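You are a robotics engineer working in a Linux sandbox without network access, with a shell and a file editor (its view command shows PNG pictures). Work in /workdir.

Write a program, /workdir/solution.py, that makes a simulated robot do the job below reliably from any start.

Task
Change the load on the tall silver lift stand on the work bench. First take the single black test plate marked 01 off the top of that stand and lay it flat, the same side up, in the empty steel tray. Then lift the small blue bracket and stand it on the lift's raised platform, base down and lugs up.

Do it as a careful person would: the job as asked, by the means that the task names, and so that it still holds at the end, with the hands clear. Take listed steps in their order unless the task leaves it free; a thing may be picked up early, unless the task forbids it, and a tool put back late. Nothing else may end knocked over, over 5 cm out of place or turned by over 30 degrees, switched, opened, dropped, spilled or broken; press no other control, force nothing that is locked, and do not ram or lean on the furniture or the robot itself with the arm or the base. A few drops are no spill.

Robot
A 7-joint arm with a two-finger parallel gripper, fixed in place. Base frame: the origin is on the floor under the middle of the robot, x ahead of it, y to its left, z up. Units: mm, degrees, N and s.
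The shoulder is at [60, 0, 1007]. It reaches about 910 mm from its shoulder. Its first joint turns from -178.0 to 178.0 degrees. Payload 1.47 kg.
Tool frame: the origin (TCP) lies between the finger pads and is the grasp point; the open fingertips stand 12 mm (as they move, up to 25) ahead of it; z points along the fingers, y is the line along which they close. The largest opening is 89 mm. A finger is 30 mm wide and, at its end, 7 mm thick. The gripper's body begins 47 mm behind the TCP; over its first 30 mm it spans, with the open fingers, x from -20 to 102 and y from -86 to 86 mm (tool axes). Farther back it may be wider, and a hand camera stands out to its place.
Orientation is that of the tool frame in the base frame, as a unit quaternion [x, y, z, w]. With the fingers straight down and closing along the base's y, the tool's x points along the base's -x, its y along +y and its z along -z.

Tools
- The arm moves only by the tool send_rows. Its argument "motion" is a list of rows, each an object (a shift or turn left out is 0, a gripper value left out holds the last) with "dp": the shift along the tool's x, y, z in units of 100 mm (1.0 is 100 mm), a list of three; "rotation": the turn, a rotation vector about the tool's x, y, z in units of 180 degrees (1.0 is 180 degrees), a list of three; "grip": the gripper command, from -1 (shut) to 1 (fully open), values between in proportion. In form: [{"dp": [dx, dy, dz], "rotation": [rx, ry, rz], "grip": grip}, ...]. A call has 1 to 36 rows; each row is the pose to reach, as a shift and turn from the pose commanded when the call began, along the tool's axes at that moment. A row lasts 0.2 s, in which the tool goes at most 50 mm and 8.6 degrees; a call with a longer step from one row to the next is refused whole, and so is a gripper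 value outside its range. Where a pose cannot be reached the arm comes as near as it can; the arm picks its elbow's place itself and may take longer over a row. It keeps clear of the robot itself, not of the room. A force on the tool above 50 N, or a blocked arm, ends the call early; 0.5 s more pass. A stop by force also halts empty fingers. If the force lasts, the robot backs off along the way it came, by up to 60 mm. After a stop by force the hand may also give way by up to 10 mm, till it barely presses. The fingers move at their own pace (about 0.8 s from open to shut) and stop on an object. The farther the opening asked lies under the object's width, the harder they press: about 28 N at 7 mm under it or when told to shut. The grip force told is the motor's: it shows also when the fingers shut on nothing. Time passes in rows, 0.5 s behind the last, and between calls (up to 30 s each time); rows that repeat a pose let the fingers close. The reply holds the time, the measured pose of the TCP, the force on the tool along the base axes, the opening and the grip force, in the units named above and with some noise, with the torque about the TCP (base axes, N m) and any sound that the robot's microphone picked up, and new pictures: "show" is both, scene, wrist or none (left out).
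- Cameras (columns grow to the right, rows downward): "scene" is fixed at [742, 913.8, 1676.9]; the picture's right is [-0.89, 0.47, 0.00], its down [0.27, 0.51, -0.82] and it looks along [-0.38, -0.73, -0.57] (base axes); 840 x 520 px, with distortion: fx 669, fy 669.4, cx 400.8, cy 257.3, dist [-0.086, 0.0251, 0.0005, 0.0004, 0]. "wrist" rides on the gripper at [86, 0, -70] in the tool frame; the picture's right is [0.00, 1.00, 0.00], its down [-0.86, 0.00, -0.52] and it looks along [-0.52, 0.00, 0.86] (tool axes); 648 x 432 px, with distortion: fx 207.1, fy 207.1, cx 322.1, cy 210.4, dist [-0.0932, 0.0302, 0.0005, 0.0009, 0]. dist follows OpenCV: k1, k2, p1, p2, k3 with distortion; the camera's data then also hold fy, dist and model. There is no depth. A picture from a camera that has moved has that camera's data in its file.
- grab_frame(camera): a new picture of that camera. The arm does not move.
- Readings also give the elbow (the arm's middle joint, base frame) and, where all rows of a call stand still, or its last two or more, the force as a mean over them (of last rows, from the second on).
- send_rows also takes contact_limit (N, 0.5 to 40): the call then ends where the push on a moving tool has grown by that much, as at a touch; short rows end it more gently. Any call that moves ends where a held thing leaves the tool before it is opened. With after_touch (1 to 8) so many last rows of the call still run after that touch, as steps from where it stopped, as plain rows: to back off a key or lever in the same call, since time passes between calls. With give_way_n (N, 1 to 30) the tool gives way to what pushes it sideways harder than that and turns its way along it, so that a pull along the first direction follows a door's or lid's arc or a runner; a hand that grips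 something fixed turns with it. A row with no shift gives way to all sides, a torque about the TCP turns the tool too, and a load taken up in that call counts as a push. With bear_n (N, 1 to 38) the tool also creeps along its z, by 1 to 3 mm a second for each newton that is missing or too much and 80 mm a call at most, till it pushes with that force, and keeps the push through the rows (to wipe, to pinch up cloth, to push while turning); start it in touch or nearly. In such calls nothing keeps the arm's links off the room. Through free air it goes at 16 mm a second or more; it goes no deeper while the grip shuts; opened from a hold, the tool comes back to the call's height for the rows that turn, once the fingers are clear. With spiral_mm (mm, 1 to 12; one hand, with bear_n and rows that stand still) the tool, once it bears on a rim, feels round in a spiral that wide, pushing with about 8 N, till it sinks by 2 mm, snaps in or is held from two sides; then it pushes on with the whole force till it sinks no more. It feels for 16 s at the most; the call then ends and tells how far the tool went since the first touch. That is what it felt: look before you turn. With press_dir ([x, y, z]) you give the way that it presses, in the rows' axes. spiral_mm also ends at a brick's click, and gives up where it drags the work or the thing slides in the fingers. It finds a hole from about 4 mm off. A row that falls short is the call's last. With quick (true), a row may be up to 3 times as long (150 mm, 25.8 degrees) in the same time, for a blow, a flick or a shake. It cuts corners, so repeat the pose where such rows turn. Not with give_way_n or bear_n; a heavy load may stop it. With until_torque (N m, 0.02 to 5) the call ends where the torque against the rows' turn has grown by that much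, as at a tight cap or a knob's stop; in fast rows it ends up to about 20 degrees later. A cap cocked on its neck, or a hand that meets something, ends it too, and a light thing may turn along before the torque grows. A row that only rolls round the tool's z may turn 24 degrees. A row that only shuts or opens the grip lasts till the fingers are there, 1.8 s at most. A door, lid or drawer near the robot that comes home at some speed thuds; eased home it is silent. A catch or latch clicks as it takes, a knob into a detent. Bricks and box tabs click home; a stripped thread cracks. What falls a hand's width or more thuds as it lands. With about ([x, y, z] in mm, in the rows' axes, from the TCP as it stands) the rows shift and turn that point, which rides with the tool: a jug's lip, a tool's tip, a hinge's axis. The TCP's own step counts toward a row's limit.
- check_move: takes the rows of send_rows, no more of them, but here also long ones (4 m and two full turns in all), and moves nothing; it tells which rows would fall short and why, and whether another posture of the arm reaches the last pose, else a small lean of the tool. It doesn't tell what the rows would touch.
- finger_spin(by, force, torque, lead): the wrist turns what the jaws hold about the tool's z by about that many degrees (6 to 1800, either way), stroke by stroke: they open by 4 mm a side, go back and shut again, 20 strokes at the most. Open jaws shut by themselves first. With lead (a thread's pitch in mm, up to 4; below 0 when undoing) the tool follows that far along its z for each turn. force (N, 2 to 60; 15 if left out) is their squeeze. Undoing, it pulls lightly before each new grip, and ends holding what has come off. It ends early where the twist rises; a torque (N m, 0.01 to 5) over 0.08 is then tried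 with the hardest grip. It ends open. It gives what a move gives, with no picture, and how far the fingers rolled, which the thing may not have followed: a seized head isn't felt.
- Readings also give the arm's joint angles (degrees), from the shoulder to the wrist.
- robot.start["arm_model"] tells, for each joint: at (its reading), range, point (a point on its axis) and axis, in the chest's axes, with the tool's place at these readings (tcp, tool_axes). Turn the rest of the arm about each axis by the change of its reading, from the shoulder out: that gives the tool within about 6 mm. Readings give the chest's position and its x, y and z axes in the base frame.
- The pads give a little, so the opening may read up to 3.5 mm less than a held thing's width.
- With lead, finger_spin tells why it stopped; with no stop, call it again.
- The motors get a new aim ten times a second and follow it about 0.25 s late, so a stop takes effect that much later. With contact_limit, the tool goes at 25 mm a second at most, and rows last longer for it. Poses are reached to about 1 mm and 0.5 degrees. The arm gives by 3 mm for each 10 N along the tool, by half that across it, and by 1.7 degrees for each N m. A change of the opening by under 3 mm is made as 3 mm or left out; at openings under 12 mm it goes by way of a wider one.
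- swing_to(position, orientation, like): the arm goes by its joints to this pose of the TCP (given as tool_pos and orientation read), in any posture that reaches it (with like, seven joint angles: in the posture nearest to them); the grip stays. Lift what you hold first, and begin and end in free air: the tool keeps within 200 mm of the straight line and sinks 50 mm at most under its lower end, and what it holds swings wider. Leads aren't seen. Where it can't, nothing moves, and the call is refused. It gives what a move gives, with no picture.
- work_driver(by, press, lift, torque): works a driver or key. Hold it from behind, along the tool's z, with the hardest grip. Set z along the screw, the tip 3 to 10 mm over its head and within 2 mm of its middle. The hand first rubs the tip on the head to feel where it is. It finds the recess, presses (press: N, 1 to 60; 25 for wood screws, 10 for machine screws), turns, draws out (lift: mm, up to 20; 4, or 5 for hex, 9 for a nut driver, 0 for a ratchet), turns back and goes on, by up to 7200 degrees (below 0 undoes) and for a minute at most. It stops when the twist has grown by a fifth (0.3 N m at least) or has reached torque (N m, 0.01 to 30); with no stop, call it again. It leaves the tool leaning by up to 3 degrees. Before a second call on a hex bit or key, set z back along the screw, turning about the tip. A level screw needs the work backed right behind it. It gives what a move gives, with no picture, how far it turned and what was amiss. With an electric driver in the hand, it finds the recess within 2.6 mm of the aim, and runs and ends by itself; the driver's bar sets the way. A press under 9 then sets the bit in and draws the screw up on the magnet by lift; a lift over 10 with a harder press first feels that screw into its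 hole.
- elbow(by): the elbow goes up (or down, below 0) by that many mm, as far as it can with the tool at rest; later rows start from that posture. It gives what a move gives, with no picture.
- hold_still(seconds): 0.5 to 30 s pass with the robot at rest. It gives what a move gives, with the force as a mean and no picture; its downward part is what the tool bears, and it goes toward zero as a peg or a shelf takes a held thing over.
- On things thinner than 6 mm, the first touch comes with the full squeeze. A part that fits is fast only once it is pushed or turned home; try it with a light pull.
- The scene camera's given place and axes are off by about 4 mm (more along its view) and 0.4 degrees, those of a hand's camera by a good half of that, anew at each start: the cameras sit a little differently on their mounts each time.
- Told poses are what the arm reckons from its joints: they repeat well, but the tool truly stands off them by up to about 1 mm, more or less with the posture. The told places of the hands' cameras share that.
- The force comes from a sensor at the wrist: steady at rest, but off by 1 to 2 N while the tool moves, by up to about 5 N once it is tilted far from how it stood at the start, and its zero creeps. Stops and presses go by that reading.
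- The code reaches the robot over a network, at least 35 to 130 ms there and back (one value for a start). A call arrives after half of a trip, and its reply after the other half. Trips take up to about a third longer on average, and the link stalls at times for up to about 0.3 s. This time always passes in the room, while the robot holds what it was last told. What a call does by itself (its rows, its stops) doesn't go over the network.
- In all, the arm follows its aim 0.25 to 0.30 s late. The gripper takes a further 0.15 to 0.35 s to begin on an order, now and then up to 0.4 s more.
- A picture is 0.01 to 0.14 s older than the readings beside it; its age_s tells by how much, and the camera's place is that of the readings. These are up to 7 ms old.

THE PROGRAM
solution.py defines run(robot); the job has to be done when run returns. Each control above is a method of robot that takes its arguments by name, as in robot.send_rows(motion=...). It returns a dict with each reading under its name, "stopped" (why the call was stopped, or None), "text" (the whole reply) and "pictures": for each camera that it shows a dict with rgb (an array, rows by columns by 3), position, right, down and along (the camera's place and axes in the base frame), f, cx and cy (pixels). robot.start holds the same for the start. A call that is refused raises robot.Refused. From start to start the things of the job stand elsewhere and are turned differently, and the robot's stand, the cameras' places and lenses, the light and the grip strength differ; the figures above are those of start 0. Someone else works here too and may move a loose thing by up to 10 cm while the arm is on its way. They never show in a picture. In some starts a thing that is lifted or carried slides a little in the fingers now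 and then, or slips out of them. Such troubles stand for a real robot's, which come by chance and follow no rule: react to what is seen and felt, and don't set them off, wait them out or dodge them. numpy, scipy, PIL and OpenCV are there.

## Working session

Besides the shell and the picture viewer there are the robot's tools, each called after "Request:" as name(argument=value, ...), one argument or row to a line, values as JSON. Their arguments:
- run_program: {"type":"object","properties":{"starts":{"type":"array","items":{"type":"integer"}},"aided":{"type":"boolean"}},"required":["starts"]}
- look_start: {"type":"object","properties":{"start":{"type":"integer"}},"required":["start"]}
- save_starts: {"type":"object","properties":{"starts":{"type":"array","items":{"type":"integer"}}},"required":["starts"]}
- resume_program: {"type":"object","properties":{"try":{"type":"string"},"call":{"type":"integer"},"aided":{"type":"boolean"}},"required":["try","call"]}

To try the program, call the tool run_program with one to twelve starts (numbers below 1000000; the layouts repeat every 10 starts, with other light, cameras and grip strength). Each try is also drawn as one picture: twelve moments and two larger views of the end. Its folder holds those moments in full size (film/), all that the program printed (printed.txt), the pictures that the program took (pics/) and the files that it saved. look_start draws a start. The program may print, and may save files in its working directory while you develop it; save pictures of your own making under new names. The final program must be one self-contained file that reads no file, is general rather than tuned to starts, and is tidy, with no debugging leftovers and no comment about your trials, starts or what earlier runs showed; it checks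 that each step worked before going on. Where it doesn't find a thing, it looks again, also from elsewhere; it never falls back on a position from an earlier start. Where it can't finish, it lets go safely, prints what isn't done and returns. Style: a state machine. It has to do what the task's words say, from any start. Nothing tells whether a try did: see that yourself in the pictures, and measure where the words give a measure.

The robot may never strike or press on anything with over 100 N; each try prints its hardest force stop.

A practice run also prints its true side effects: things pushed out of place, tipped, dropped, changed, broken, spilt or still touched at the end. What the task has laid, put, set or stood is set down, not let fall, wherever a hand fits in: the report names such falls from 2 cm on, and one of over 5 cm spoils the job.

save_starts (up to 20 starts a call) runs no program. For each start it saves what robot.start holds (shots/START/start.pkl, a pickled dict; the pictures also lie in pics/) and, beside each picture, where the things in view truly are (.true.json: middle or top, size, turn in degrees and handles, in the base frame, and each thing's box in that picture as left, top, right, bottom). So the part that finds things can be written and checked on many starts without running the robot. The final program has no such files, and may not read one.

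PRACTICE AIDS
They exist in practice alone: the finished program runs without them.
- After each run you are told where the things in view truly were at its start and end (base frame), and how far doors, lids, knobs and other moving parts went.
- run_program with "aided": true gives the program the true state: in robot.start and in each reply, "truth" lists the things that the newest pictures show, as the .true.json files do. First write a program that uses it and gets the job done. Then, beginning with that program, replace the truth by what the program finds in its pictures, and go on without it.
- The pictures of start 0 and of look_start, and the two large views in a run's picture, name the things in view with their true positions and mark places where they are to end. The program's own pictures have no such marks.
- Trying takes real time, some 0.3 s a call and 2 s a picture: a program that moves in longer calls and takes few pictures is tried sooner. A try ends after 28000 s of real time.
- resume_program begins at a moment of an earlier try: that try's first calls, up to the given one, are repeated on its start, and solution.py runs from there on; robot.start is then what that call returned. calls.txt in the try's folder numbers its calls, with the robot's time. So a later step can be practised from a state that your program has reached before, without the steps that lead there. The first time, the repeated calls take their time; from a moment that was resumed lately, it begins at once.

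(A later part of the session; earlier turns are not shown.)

View /tmp/end057.png

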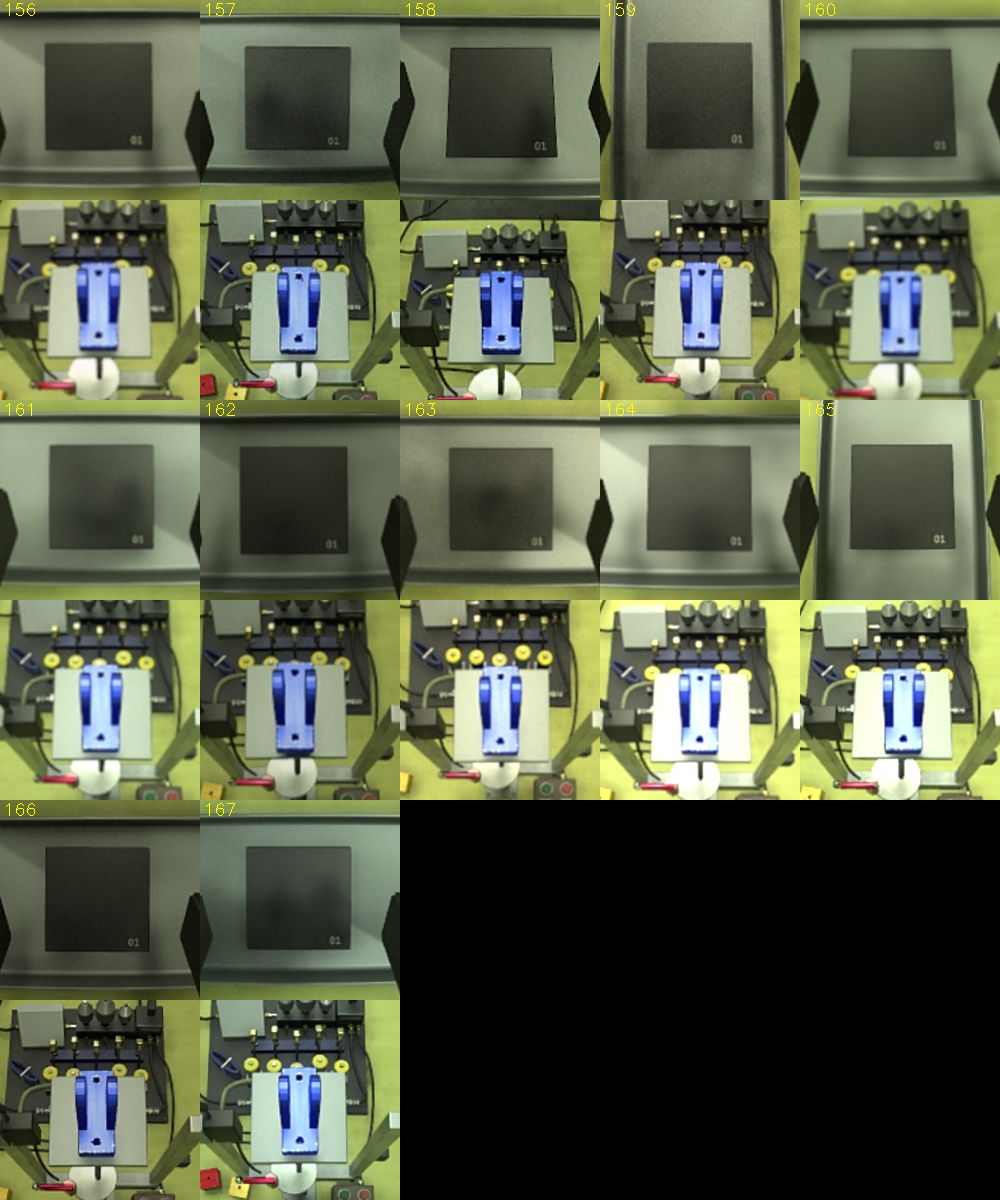

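View /tmp/s162.png

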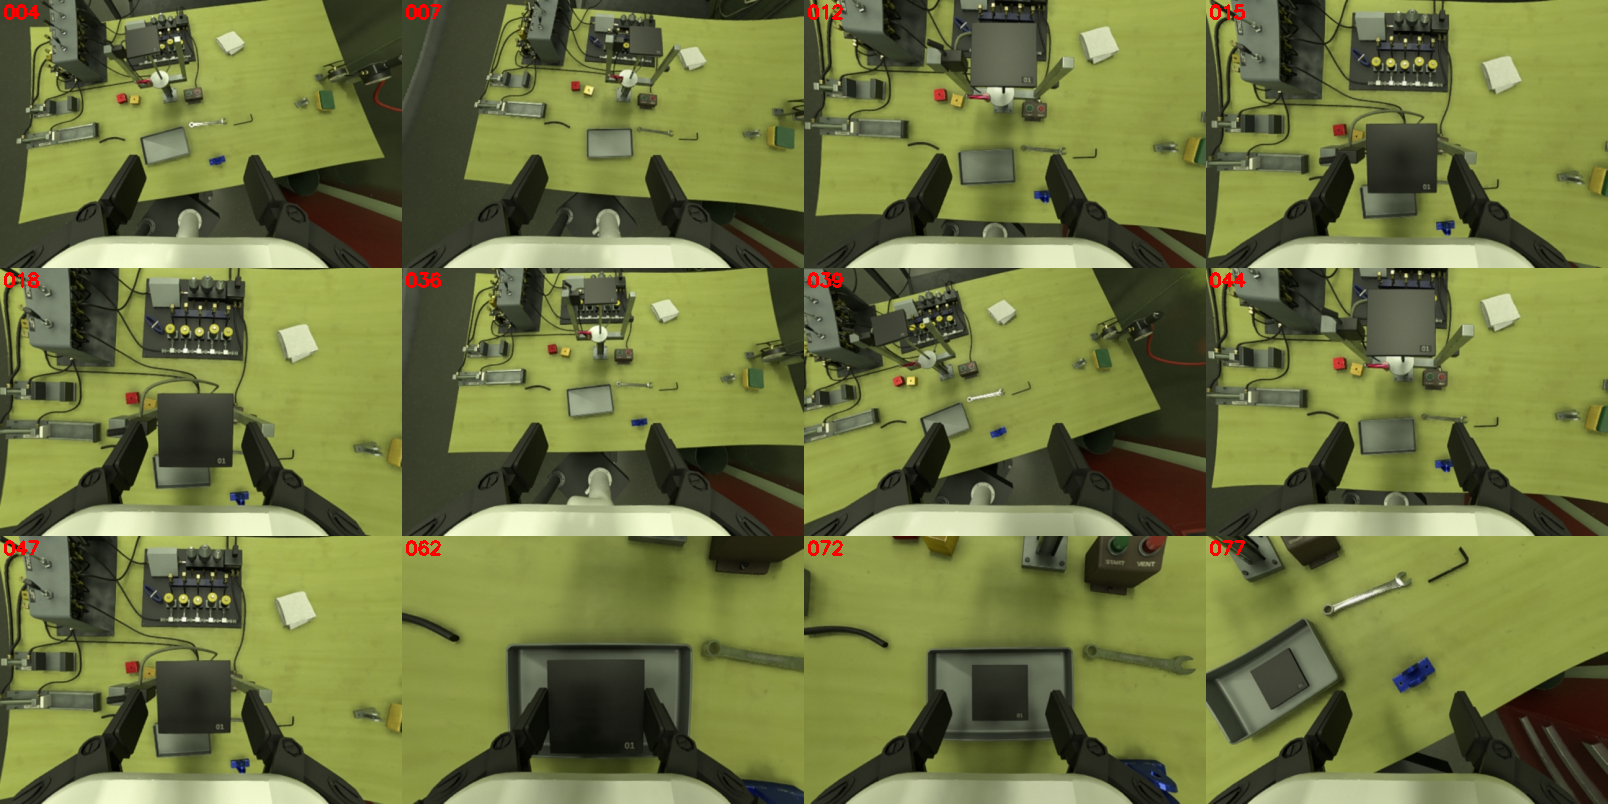

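View /tmp/s161.png

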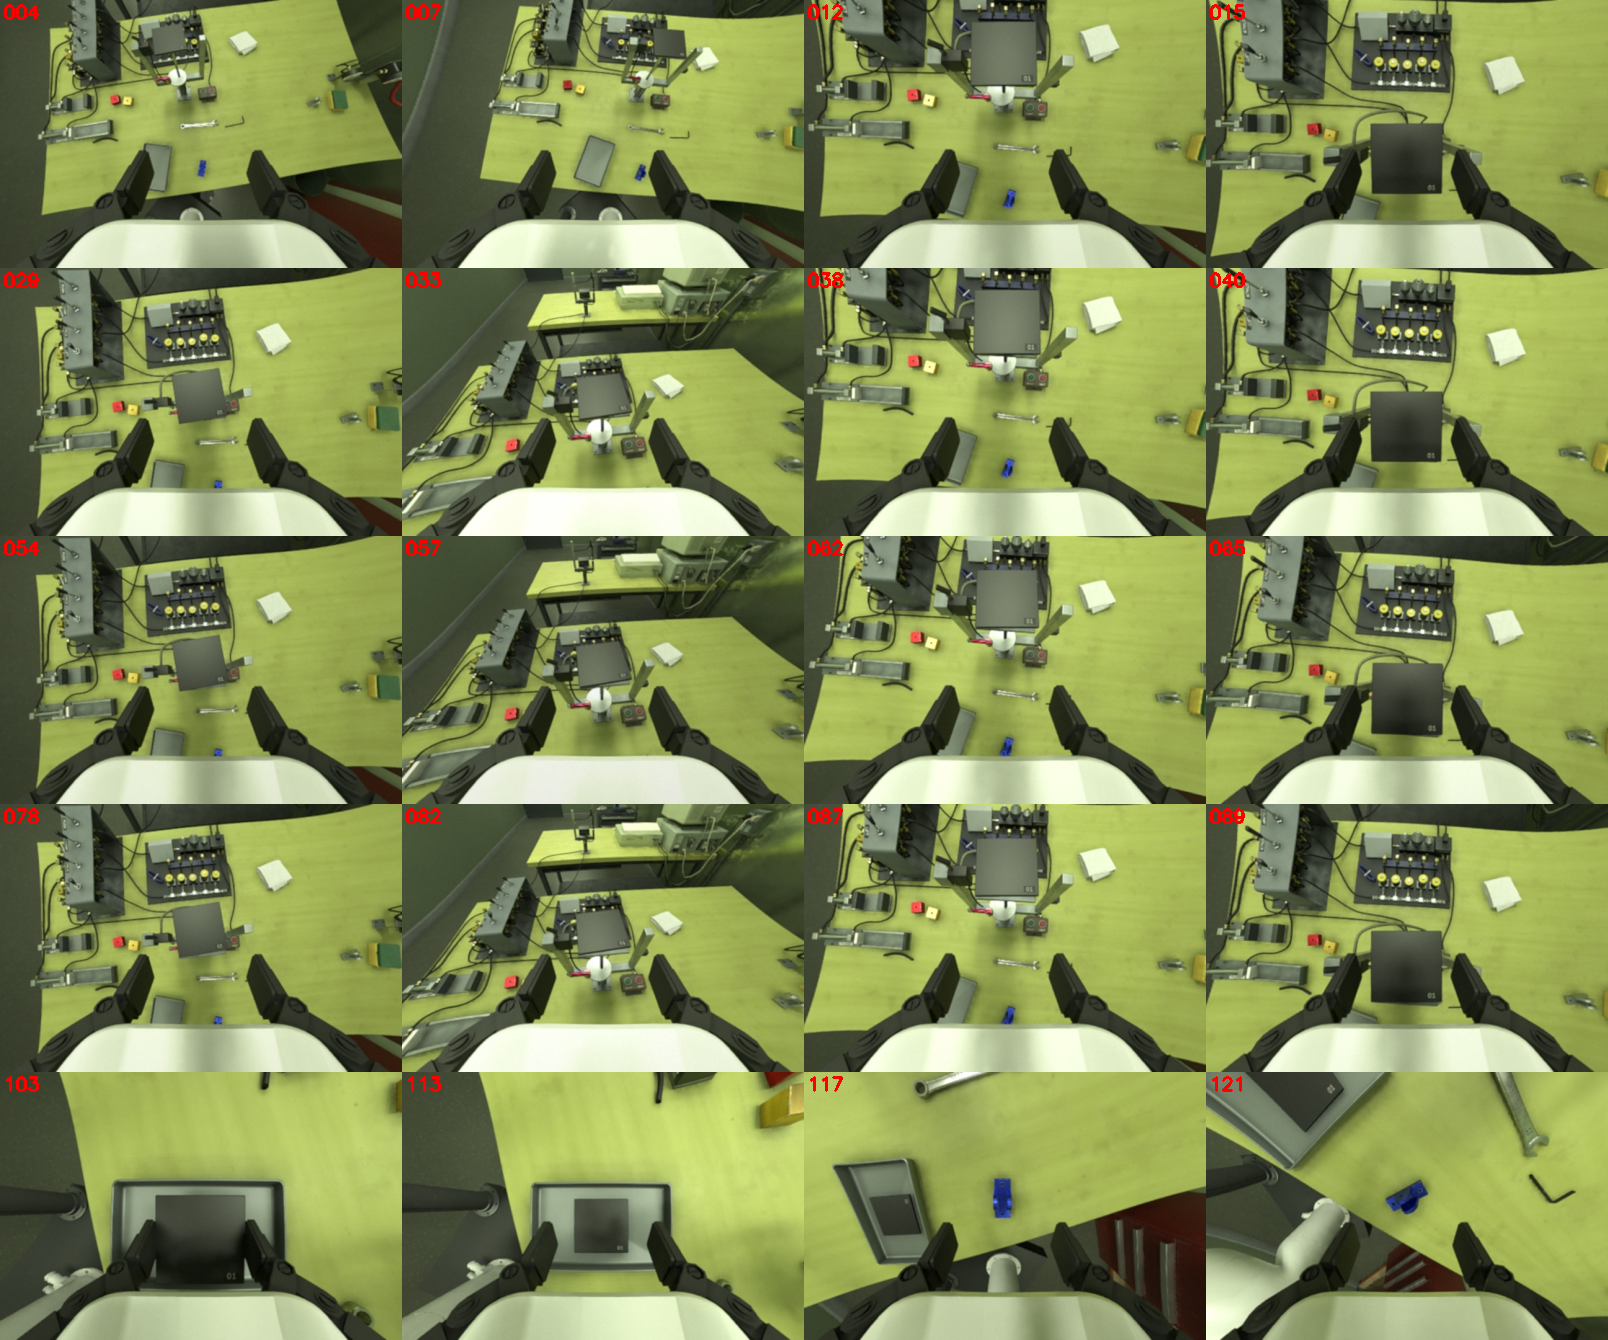

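View /tmp/s164.png

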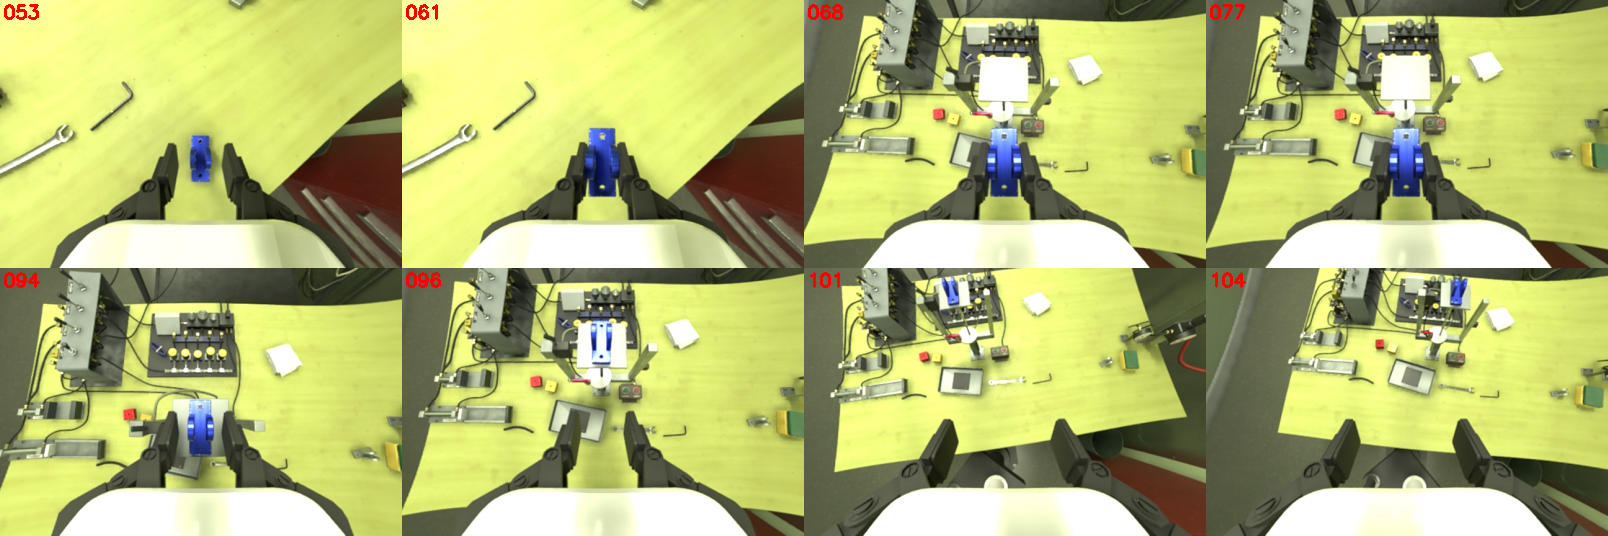

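Request:
run_program(
  starts=[168,169,170,171,172,173,174,175,176,177,178,179],
)

```text
start 168: the program ran to its end; ended at 115 s after 68 calls; force stops 0; side effects: none; picture: runs/058_start168/film.png
truly, at the start (base frame, mm): black test plate middle [597.0, 513.0, 1216.0], turned -43.0 degrees; parts tray top [204.0, 421.0, 903.0], turned 170.0 degrees; small blue bracket middle [321.0, 270.0, 919.0], turned -34.0 degrees; lift platen top top [597.0, 513.0, 1213.0], turned -45.0 degrees
truly, at the end (base frame, mm): black test plate middle [204.0, 421.0, 906.0], turned -10.0 degrees; parts tray top [204.0, 421.0, 903.0], turned 170.0 degrees; small blue bracket middle [597.0, 514.0, 1232.0], turned -135.0 degrees; lift platen top top [597.0, 513.0, 1213.0], turned -45.0 degrees; lift platen middle [597.0, 513.0, 1181.0], slid to 99.8 (shut 0.0, open 100.0)
truly, parts that move: lift platen slides from 0 (shut) to 100 (open) mm: 100 at the start, 99.8 to 100 on the way, 99.8 at the end; air start button slides from 0 (shut) to 3 (open) mm: -0 at the start, -0 to -0 on the way, -0 at the end; air vent button slides from 0 (shut) to 3 (open) mm: -0 at the start, -0 to -0 on the way, -0 at the end; lift lever turns from -25 (shut) to 25 (open) degrees: 25 at the start, 25 to 25 on the way, 25 at the end; pusher slides from 0 (shut) to 112 (open) mm: 0 at the start, 0 to 0 on the way, 0 at the end

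start 169: the program ran to its end; ended at 128 s after 78 calls; force stops 0; side effects: none; picture: runs/058_start169/film.png
truly, at the start (base frame, mm): black test plate middle [561.0, 408.0, 1216.0], turned -43.0 degrees; parts tray top [312.0, 359.0, 903.0], turned -125.0 degrees; small blue bracket middle [354.0, 35.0, 919.0], turned -57.0 degrees; lift platen top top [561.0, 408.0, 1213.0], turned -45.0 degrees
truly, at the end (base frame, mm): black test plate middle [312.0, 358.0, 906.0], turned 55.0 degrees; parts tray top [312.0, 359.0, 903.0], turned -125.0 degrees; small blue bracket middle [561.0, 409.0, 1232.0], turned -135.0 degrees; lift platen top top [561.0, 408.0, 1213.0], turned -45.0 degrees; lift platen middle [561.0, 408.0, 1181.0], slid to 99.8 (shut 0.0, open 100.0)
truly, parts that move: lift platen slides from 0 (shut) to 100 (open) mm: 100 at the start, 99.8 to 100 on the way, 99.8 at the end; air start button slides from 0 (shut) to 3 (open) mm: -0 at the start, -0 to -0 on the way, -0 at the end; air vent button slides from 0 (shut) to 3 (open) mm: -0 at the start, -0 to -0 on the way, -0 at the end; lift lever turns from -25 (shut) to 25 (open) degrees: 25 at the start, 25 to 25 on the way, 25 at the end; pusher slides from 0 (shut) to 112 (open) mm: 0 at the start, 0 to 0 on the way, 0 at the end

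start 170: the program ran to its end; ended at 257 s after 156 calls; force stops 0; side effects: none; picture: runs/058_start170/film.png
truly, at the start (base frame, mm): black test plate middle [597.0, 514.0, 1216.0], turned -43.0 degrees; parts tray top [333.0, 363.0, 903.0], turned -64.0 degrees; small blue bracket middle [533.0, 88.0, 919.0], turned 169.0 degrees; lift platen top top [597.0, 514.0, 1213.0], turned -45.0 degrees
truly, at the end (base frame, mm): black test plate middle [333.0, 362.0, 906.0], turned 26.0 degrees; parts tray top [333.0, 363.0, 903.0], turned -64.0 degrees; small blue bracket middle [597.0, 514.0, 1232.0], turned -135.0 degrees; lift platen top top [597.0, 514.0, 1213.0], turned -45.0 degrees; lift platen middle [597.0, 514.0, 1181.0], slid to 99.8 (shut 0.0, open 100.0)
truly, parts that move: lift platen slides from 0 (shut) to 100 (open) mm: 100 at the start, 99.8 to 100 on the way, 99.8 at the end; air start button slides from 0 (shut) to 3 (open) mm: -0 at the start, -0 to -0 on the way, -0 at the end; air vent button slides from 0 (shut) to 3 (open) mm: -0 at the start, -0 to -0 on the way, -0 at the end; lift lever turns from -25 (shut) to 25 (open) degrees: 25 at the start, 25 to 25 on the way, 25 at the end
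PICK: the blue bracket left the fingers
PICK: the blue bracket left the fingers
CARRY: the blue bracket left the fingers
PICK: the blue bracket is not where it was
PICK: the blue bracket left the fingers

start 171: the program ran to its end; ended at 161 s after 106 calls; force stops 0; side effects: none; picture: runs/058_start171/film.png
truly, at the start (base frame, mm): black test plate middle [561.0, 408.0, 1216.0], turned -43.0 degrees; parts tray top [214.0, 302.0, 903.0], turned 30.0 degrees; small blue bracket middle [332.0, 133.0, 919.0], turned 26.0 degrees; lift platen top top [561.0, 408.0, 1213.0], turned -45.0 degrees
truly, at the end (base frame, mm): black test plate middle [214.0, 302.0, 906.0], turned 30.0 degrees; parts tray top [214.0, 302.0, 903.0], turned 30.0 degrees; small blue bracket middle [562.0, 409.0, 1232.0], turned 45.0 degrees; lift platen top top [561.0, 408.0, 1213.0], turned -45.0 degrees; lift platen middle [561.0, 408.0, 1181.0], slid to 99.9 (shut 0.0, open 100.0)
truly, parts that move: lift platen slides from 0 (shut) to 100 (open) mm: 100 at the start, 99.9 to 100 on the way, 99.9 at the end; air start button slides from 0 (shut) to 3 (open) mm: -0 at the start, -0 to -0 on the way, -0 at the end; air vent button slides from 0 (shut) to 3 (open) mm: -0 at the start, -0 to -0 on the way, -0 at the end; lift lever turns from -25 (shut) to 25 (open) degrees: 25 at the start, 25 to 25 on the way, 25 at the end
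PICK: the fingers did not close on the blue bracket

start 172: the program ran to its end; ended at 139 s after 87 calls; force stops 0; side effects: none; picture: runs/058_start172/film.png
truly, at the start (base frame, mm): black test plate middle [526.0, 443.0, 1216.0], turned -43.0 degrees; parts tray top [327.0, 314.0, 903.0], turned 141.0 degrees; small blue bracket middle [407.0, 91.0, 919.0], turned 141.0 degrees; lift platen top top [526.0, 443.0, 1213.0], turned -45.0 degrees
truly, at the end (base frame, mm): black test plate middle [325.0, 313.0, 906.0], turned -39.0 degrees; parts tray top [327.0, 314.0, 903.0], turned 141.0 degrees; small blue bracket middle [525.0, 443.0, 1232.0], turned -135.0 degrees; lift platen top top [526.0, 443.0, 1213.0], turned -45.0 degrees; lift platen middle [526.0, 443.0, 1180.0], slid to 99.1 (shut 0.0, open 100.0)
truly, parts that move: lift platen slides from 0 (shut) to 100 (open) mm: 100 at the start, 99.1 to 100 on the way, 99.1 at the end; air start button slides from 0 (shut) to 3 (open) mm: -0 at the start, -0 to -0 on the way, -0 at the end; air vent button slides from 0 (shut) to 3 (open) mm: -0 at the start, -0 to -0 on the way, -0 at the end; lift lever turns from -25 (shut) to 25 (open) degrees: 25 at the start, 25 to 25 on the way, 25 at the end
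PICK: the blue bracket is not where it was

start 173: the program ran to its end; ended at 159 s after 105 calls; force stops 0; side effects: none; picture: runs/058_start173/film.png
truly, at the start (base frame, mm): black test plate middle [491.0, 478.0, 1216.0], turned -43.0 degrees; parts tray top [254.0, 459.0, 903.0], turned 58.0 degrees; small blue bracket middle [394.0, 180.0, 919.0], turned 42.0 degrees; lift platen top top [491.0, 478.0, 1213.0], turned -45.0 degrees
truly, at the end (base frame, mm): black test plate middle [252.0, 459.0, 906.0], turned -32.0 degrees; parts tray top [254.0, 459.0, 903.0], turned 58.0 degrees; small blue bracket middle [491.0, 479.0, 1232.0], turned 45.0 degrees; lift platen top top [491.0, 478.0, 1213.0], turned -45.0 degrees; lift platen middle [491.0, 478.0, 1181.0], slid to 99.6 (shut 0.0, open 100.0)
truly, parts that move: lift platen slides from 0 (shut) to 100 (open) mm: 100 at the start, 99.6 to 100 on the way, 99.6 at the end; air start button slides from 0 (shut) to 3 (open) mm: -0 at the start, -0 to -0 on the way, -0 at the end; air vent button slides from 0 (shut) to 3 (open) mm: -0 at the start, -0 to -0 on the way, -0 at the end; lift lever turns from -25 (shut) to 25 (open) degrees: 25 at the start, 25 to 25 on the way, 25 at the end; pusher slides from 0 (shut) to 112 (open) mm: 0 at the start, 0 to 0 on the way, 0 at the end
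PICK: the test plate left the fingers
PICK: the blue bracket left the fingers

start 174: the program ran to its end; ended at 197 s after 122 calls; force stops 0; side effects: none; picture: runs/058_start174/film.png
truly, at the start (base frame, mm): black test plate middle [561.0, 478.0, 1216.0], turned -43.0 degrees; parts tray top [406.0, 450.0, 903.0], turned 123.0 degrees; small blue bracket middle [573.0, -15.0, 919.0], turned 7.0 degrees; lift platen top top [561.0, 478.0, 1213.0], turned -45.0 degrees
truly, at the end (base frame, mm): black test plate middle [402.0, 449.0, 906.0], turned -57.0 degrees; parts tray top [406.0, 450.0, 903.0], turned 123.0 degrees; small blue bracket middle [562.0, 481.0, 1232.0], turned 46.0 degrees; lift platen top top [561.0, 478.0, 1213.0], turned -45.0 degrees; lift platen middle [561.0, 478.0, 1181.0], slid to 99.7 (shut 0.0, open 100.0)
truly, parts that move: lift platen slides from 0 (shut) to 100 (open) mm: 100 at the start, 99.7 to 100 on the way, 99.7 at the end; air start button slides from 0 (shut) to 3 (open) mm: -0 at the start, -0 to -0 on the way, -0 at the end; air vent button slides from 0 (shut) to 3 (open) mm: -0 at the start, -0 to -0 on the way, -0 at the end; lift lever turns from -25 (shut) to 25 (open) degrees: 25 at the start, 25 to 25 on the way, 25 at the end
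CARRY: the blue bracket left the fingers

start 175: the program ran to its end; ended at 127 s after 85 calls; force stops 0; side effects: none; picture: runs/058_start175/film.png
truly, at the start (base frame, mm): black test plate middle [561.0, 478.0, 1216.0], turned -43.0 degrees; parts tray top [330.0, 381.0, 903.0], turned -133.0 degrees; small blue bracket middle [532.0, 77.0, 919.0], turned -17.0 degrees; lift platen top top [561.0, 478.0, 1213.0], turned -45.0 degrees
truly, at the end (base frame, mm): black test plate middle [330.0, 381.0, 906.0], turned -43.0 degrees; parts tray top [330.0, 381.0, 903.0], turned -133.0 degrees; small blue bracket middle [563.0, 480.0, 1232.0], turned 45.0 degrees; lift platen top top [561.0, 478.0, 1213.0], turned -45.0 degrees; lift platen middle [561.0, 478.0, 1181.0], slid to 99.5 (shut 0.0, open 100.0)
truly, parts that move: lift platen slides from 0 (shut) to 100 (open) mm: 100 at the start, 99.5 to 100 on the way, 99.5 at the end; air start button slides from 0 (shut) to 3 (open) mm: -0 at the start, -0 to -0 on the way, -0 at the end; air vent button slides from 0 (shut) to 3 (open) mm: -0 at the start, -0 to -0 on the way, -0 at the end; lift lever turns from -25 (shut) to 25 (open) degrees: 25 at the start, 25 to 25 on the way, 25 at the end
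PICK: the blue bracket is not where it was

start 176: the program ran to its end; ended at 127 s after 84 calls; force stops 0; side effects: none; picture: runs/058_start176/film.png
truly, at the start (base frame, mm): black test plate middle [526.0, 443.0, 1216.0], turned -43.0 degrees; parts tray top [175.0, 377.0, 903.0], turned 137.0 degrees; small blue bracket middle [245.0, 234.0, 919.0], turned -140.0 degrees; lift platen top top [526.0, 443.0, 1213.0], turned -45.0 degrees
truly, at the end (base frame, mm): black test plate middle [175.0, 376.0, 906.0], turned 47.0 degrees; parts tray top [175.0, 377.0, 903.0], turned 137.0 degrees; small blue bracket middle [526.0, 443.0, 1232.0], turned -135.0 degrees; lift platen top top [526.0, 443.0, 1213.0], turned -45.0 degrees; lift platen middle [526.0, 443.0, 1181.0], slid to 99.5 (shut 0.0, open 100.0)
truly, parts that move: lift platen slides from 0 (shut) to 100 (open) mm: 100 at the start, 99.5 to 100 on the way, 99.5 at the end; air start button slides from 0 (shut) to 3 (open) mm: -0 at the start, -0 to -0 on the way, -0 at the end; air vent button slides from 0 (shut) to 3 (open) mm: -0 at the start, -0 to -0 on the way, -0 at the end; lift lever turns from -25 (shut) to 25 (open) degrees: 25 at the start, 25 to 25 on the way, 25 at the end; pusher slides from 0 (shut) to 112 (open) mm: 0 at the start, 0 to 0 on the way, 0 at the end

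start 177: the program ran to its end; ended at 192 s after 119 calls; force stops 0; side effects: none; picture: runs/058_start177/film.png
truly, at the start (base frame, mm): black test plate middle [491.0, 478.0, 1216.0], turned -43.0 degrees; parts tray top [290.0, 266.0, 903.0], turned 53.0 degrees; small blue bracket middle [472.0, -52.0, 919.0], turned -61.0 degrees; lift platen top top [491.0, 478.0, 1213.0], turned -45.0 degrees; lift platen middle [491.0, 478.0, 1181.0], slid to 100.0 (shut 0.0, open 100.0)
truly, at the end (base frame, mm): black test plate middle [291.0, 266.0, 906.0], turned 53.0 degrees; parts tray top [290.0, 266.0, 903.0], turned 53.0 degrees; small blue bracket middle [490.0, 480.0, 1232.0], turned 135.0 degrees; lift platen top top [491.0, 478.0, 1213.0], turned -45.0 degrees; lift platen middle [491.0, 478.0, 1181.0], slid to 99.8 (shut 0.0, open 100.0)
truly, parts that move: lift platen slides from 0 (shut) to 100 (open) mm: 100 at the start, 99.8 to 100 on the way, 99.8 at the end; air start button slides from 0 (shut) to 3 (open) mm: -0 at the start, -0 to -0 on the way, -0 at the end; air vent button slides from 0 (shut) to 3 (open) mm: -0 at the start, -0 to -0 on the way, -0 at the end; lift lever turns from -25 (shut) to 25 (open) degrees: 25 at the start, 25 to 25 on the way, 25 at the end
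PICK: the fingers met something on their way to the test plate
CARRY: the blue bracket left the fingers
LOWER: the blue bracket met something on its way down

start 178: the program ran to its end; ended at 1602 s after 1225 calls; force stops 0; side effects: blue part tipped; picture: runs/058_start178/film.png
truly, at the start (base frame, mm): black test plate middle [597.0, 514.0, 1216.0], turned -43.0 degrees; parts tray top [204.0, 421.0, 903.0], turned 170.0 degrees; small blue bracket middle [321.0, 270.0, 919.0], turned -34.0 degrees; lift platen top top [597.0, 514.0, 1213.0], turned -45.0 degrees
truly, at the end (base frame, mm): black test plate middle [203.0, 419.0, 906.0], turned -100.0 degrees; parts tray top [204.0, 421.0, 903.0], turned 170.0 degrees; small blue bracket middle [571.0, 450.0, 914.0], turned -52.0 degrees; lift platen top top [597.0, 514.0, 1214.0], turned -45.0 degrees; spanner middle [460.0, 361.0, 904.0], turned -48.0 degrees; lift platen middle [597.0, 514.0, 1181.0], slid to 100.0 (shut 0.0, open 100.0); air start button middle [646.0, 437.0, 938.0], slid to -0.0 (shut 0.0, open 3.0); hex key middle [566.0, 241.0, 902.0], turned -42.0 degrees; air vent button middle [674.0, 409.0, 938.0], slid to -0.0 (shut 0.0, open 3.0); steel parts tray middle [204.0, 421.0, 911.0], turned 170.0 degrees; spacer block middle [348.0, 702.0, 912.0], turned -57.0 degrees; spacer block middle [316.0, 762.0, 912.0], turned -37.0 degrees
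truly, parts that move: lift platen slides from 0 (shut) to 100 (open) mm: 100 at the start, 99.9 to 100 on the way, 100 at the end; air start button slides from 0 (shut) to 3 (open) mm: -0 at the start, -0 to -0 on the way, -0 at the end; air vent button slides from 0 (shut) to 3 (open) mm: -0 at the start, -0 to -0 on the way, -0 at the end; lift lever turns from -25 (shut) to 25 (open) degrees: 25 at the start, 25 to 25 on the way, 25 at the end; pusher slides from 0 (shut) to 112 (open) mm: 0 at the start, 0 to 0 on the way, 0 at the end
PICK: the test plate left the fingers
CARRY: the blue bracket left the fingers
INSPECT: the blue bracket is not there
PICK: the blue bracket is not where it was
PICK: the blue bracket is not where it was
PICK: the blue bracket is not where it was
PICK: the blue bracket is not where it was
PICK: the blue bracket is not where it was
PICK: the blue bracket is not where it was
PICK: the blue bracket is not where it was
PICK: the blue bracket is not where it was
PICK: the blue bracket is not where it was
PICK: the blue bracket is not where it was
PICK: the blue bracket is not where it was
PICK: the blue bracket is not where it was
PICK: the blue bracket is not where it was
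PICK: the blue bracket is not where it was
PICK: the blue bracket is not where it was
PICK: the blue bracket is not where it was
PICK: the blue bracket is not where it was
PICK: the blue bracket is not where it was
PICK: the blue bracket is not where it was
PICK: the blue bracket is not where it was
PICK: the blue bracket is not where it was
PICK: the blue bracket is not where it was
PICK: the blue bracket is not where it was
PICK: the blue bracket is not where it was
PICK: the blue bracket is not where it was
PICK: the blue bracket is not where it was
PICK: the blue bracket is not where it was
PICK: the blue bracket is not where it was
PICK: the blue bracket is not where it was
PICK: the blue bracket is not where it was
PICK: the blue bracket is not where it was
PICK: the blue bracket is not where it was
PICK: the blue bracket is not where it was
PICK: the blue bracket is not where it was
PICK: the blue bracket is not where it was
PICK: the blue bracket is not where it was
PICK: the blue bracket is not where it was
PICK: the blue bracket is not where it was
PICK: the blue bracket is not where it was
PICK: the blue bracket is not where it was
PICK: the blue bracket is not where it was
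PICK: the blue bracket is not where it was
PICK: the blue bracket is not where it was
PICK: the blue bracket is not where it was
PICK: the blue bracket is not where it was
PICK: the blue bracket is not where it was
PICK: the blue bracket is not where it was
Not done: stand the blue bracket on the lift's platform. Last trouble: the blue bracket is not where it was

start 179: the program ran to its end; ended at 265 s after 176 calls; force stops 0; side effects: none; picture: runs/058_start179/film.png
truly, at the start (base frame, mm): black test plate middle [561.0, 408.0, 1216.0], turned -43.0 degrees; parts tray top [312.0, 359.0, 903.0], turned -125.0 degrees; small blue bracket middle [356.0, 39.0, 919.0], turned -57.0 degrees; lift platen top top [561.0, 408.0, 1213.0], turned -45.0 degrees
truly, at the end (base frame, mm): black test plate middle [314.0, 361.0, 906.0], turned 56.0 degrees; parts tray top [312.0, 359.0, 903.0], turned -125.0 degrees; small blue bracket middle [562.0, 409.0, 1232.0], turned 45.0 degrees; lift platen top top [561.0, 408.0, 1213.0], turned -45.0 degrees; lift platen middle [561.0, 408.0, 1181.0], slid to 99.7 (shut 0.0, open 100.0)
truly, parts that move: lift platen slides from 0 (shut) to 100 (open) mm: 100 at the start, 99.6 to 100 on the way, 99.7 at the end; air start button slides from 0 (shut) to 3 (open) mm: -0 at the start, -0 to -0 on the way, -0 at the end; air vent button slides from 0 (shut) to 3 (open) mm: -0 at the start, -0 to -0 on the way, -0 at the end; lift lever turns from -25 (shut) to 25 (open) degrees: 25 at the start, 25 to 25 on the way, 25 at the end
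PICK: the test plate left the fingers
PICK: the fingers met something on their way to the test plate
PICK: the fingers met something on their way to the test plate
PICK: the fingers did not close on the blue bracket
PICK: the blue bracket left the fingers
```

```bash
cd /workdir; cmp solution.py dev/final_v5.py && echo same; ls runs | tail -20; ls runs/058_start178; head -c 5000 runs/058_start178/printed.txt
```

```text
same
057_start160
057_start161
057_start162
057_start163
057_start164
057_start165
057_start166
057_start167
058_start168
058_start169
058_start170
058_start171
058_start172
058_start173
058_start174
058_start175
058_start176
058_start177
058_start178
058_start179
calls.txt
film
film.png
pics
printed.txt
solution.py
PICK: the test plate left the fingers
CARRY: the blue bracket left the fingers
INSPECT: the blue bracket is not there
PICK: the blue bracket is not where it was
PICK: the blue bracket is not where it was
PICK: the blue bracket is not where it was
PICK: the blue bracket is not where it was
PICK: the blue bracket is not where it was
PICK: the blue bracket is not where it was
PICK: the blue bracket is not where it was
PICK: the blue bracket is not where it was
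PICK: the blue bracket is not where it was
PICK: the blue bracket is not where it was
PICK: the blue bracket is not where it was
PICK: the blue bracket is not where it was
PICK: the blue bracket is not where it was
PICK: the blue bracket is not where it was
PICK: the blue bracket is not where it was
PICK: the blue bracket is not where it was
PICK: the blue bracket is not where it was
PICK: the blue bracket is not where it was
PICK: the blue bracket is not where it was
PICK: the blue bracket is not where it was
PICK: the blue bracket is not where it was
PICK: the blue bracket is not where it was
PICK: the blue bracket is not where it was
PICK: the blue bracket is not where it was
PICK: the blue bracket is not where it was
PICK: the blue bracket is not where it was
PICK: the blue bracket is not where it was
PICK: the blue bracket is not where it was
PICK: the blue bracket is not where it was
PICK: the blue bracket is not where it was
PICK: the blue bracket is not where it was
PICK: the blue bracket is not where it was
PICK: the blue bracket is not where it was
PICK: the blue bracket is not where it was
PICK: the blue bracket is not where it was
PICK: the blue bracket is not where it was
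PICK: the blue bracket is not where it was
PICK: the blue bracket is not where it was
PICK: the blue bracket is not where it was
PICK: the blue bracket is not where it was
PICK: the blue bracket is not where it was
PICK: the blue bracket is not where it was
PICK: the blue bracket is not where it was
PICK: the blue bracket is not where it was
PICK: the blue bracket is not where it was
PICK: the blue bracket is not where it was
PICK: the blue bracket is not where it was
Not done: stand the blue bracket on the lift's platform. Last trouble: the blue bracket is not where it was
```

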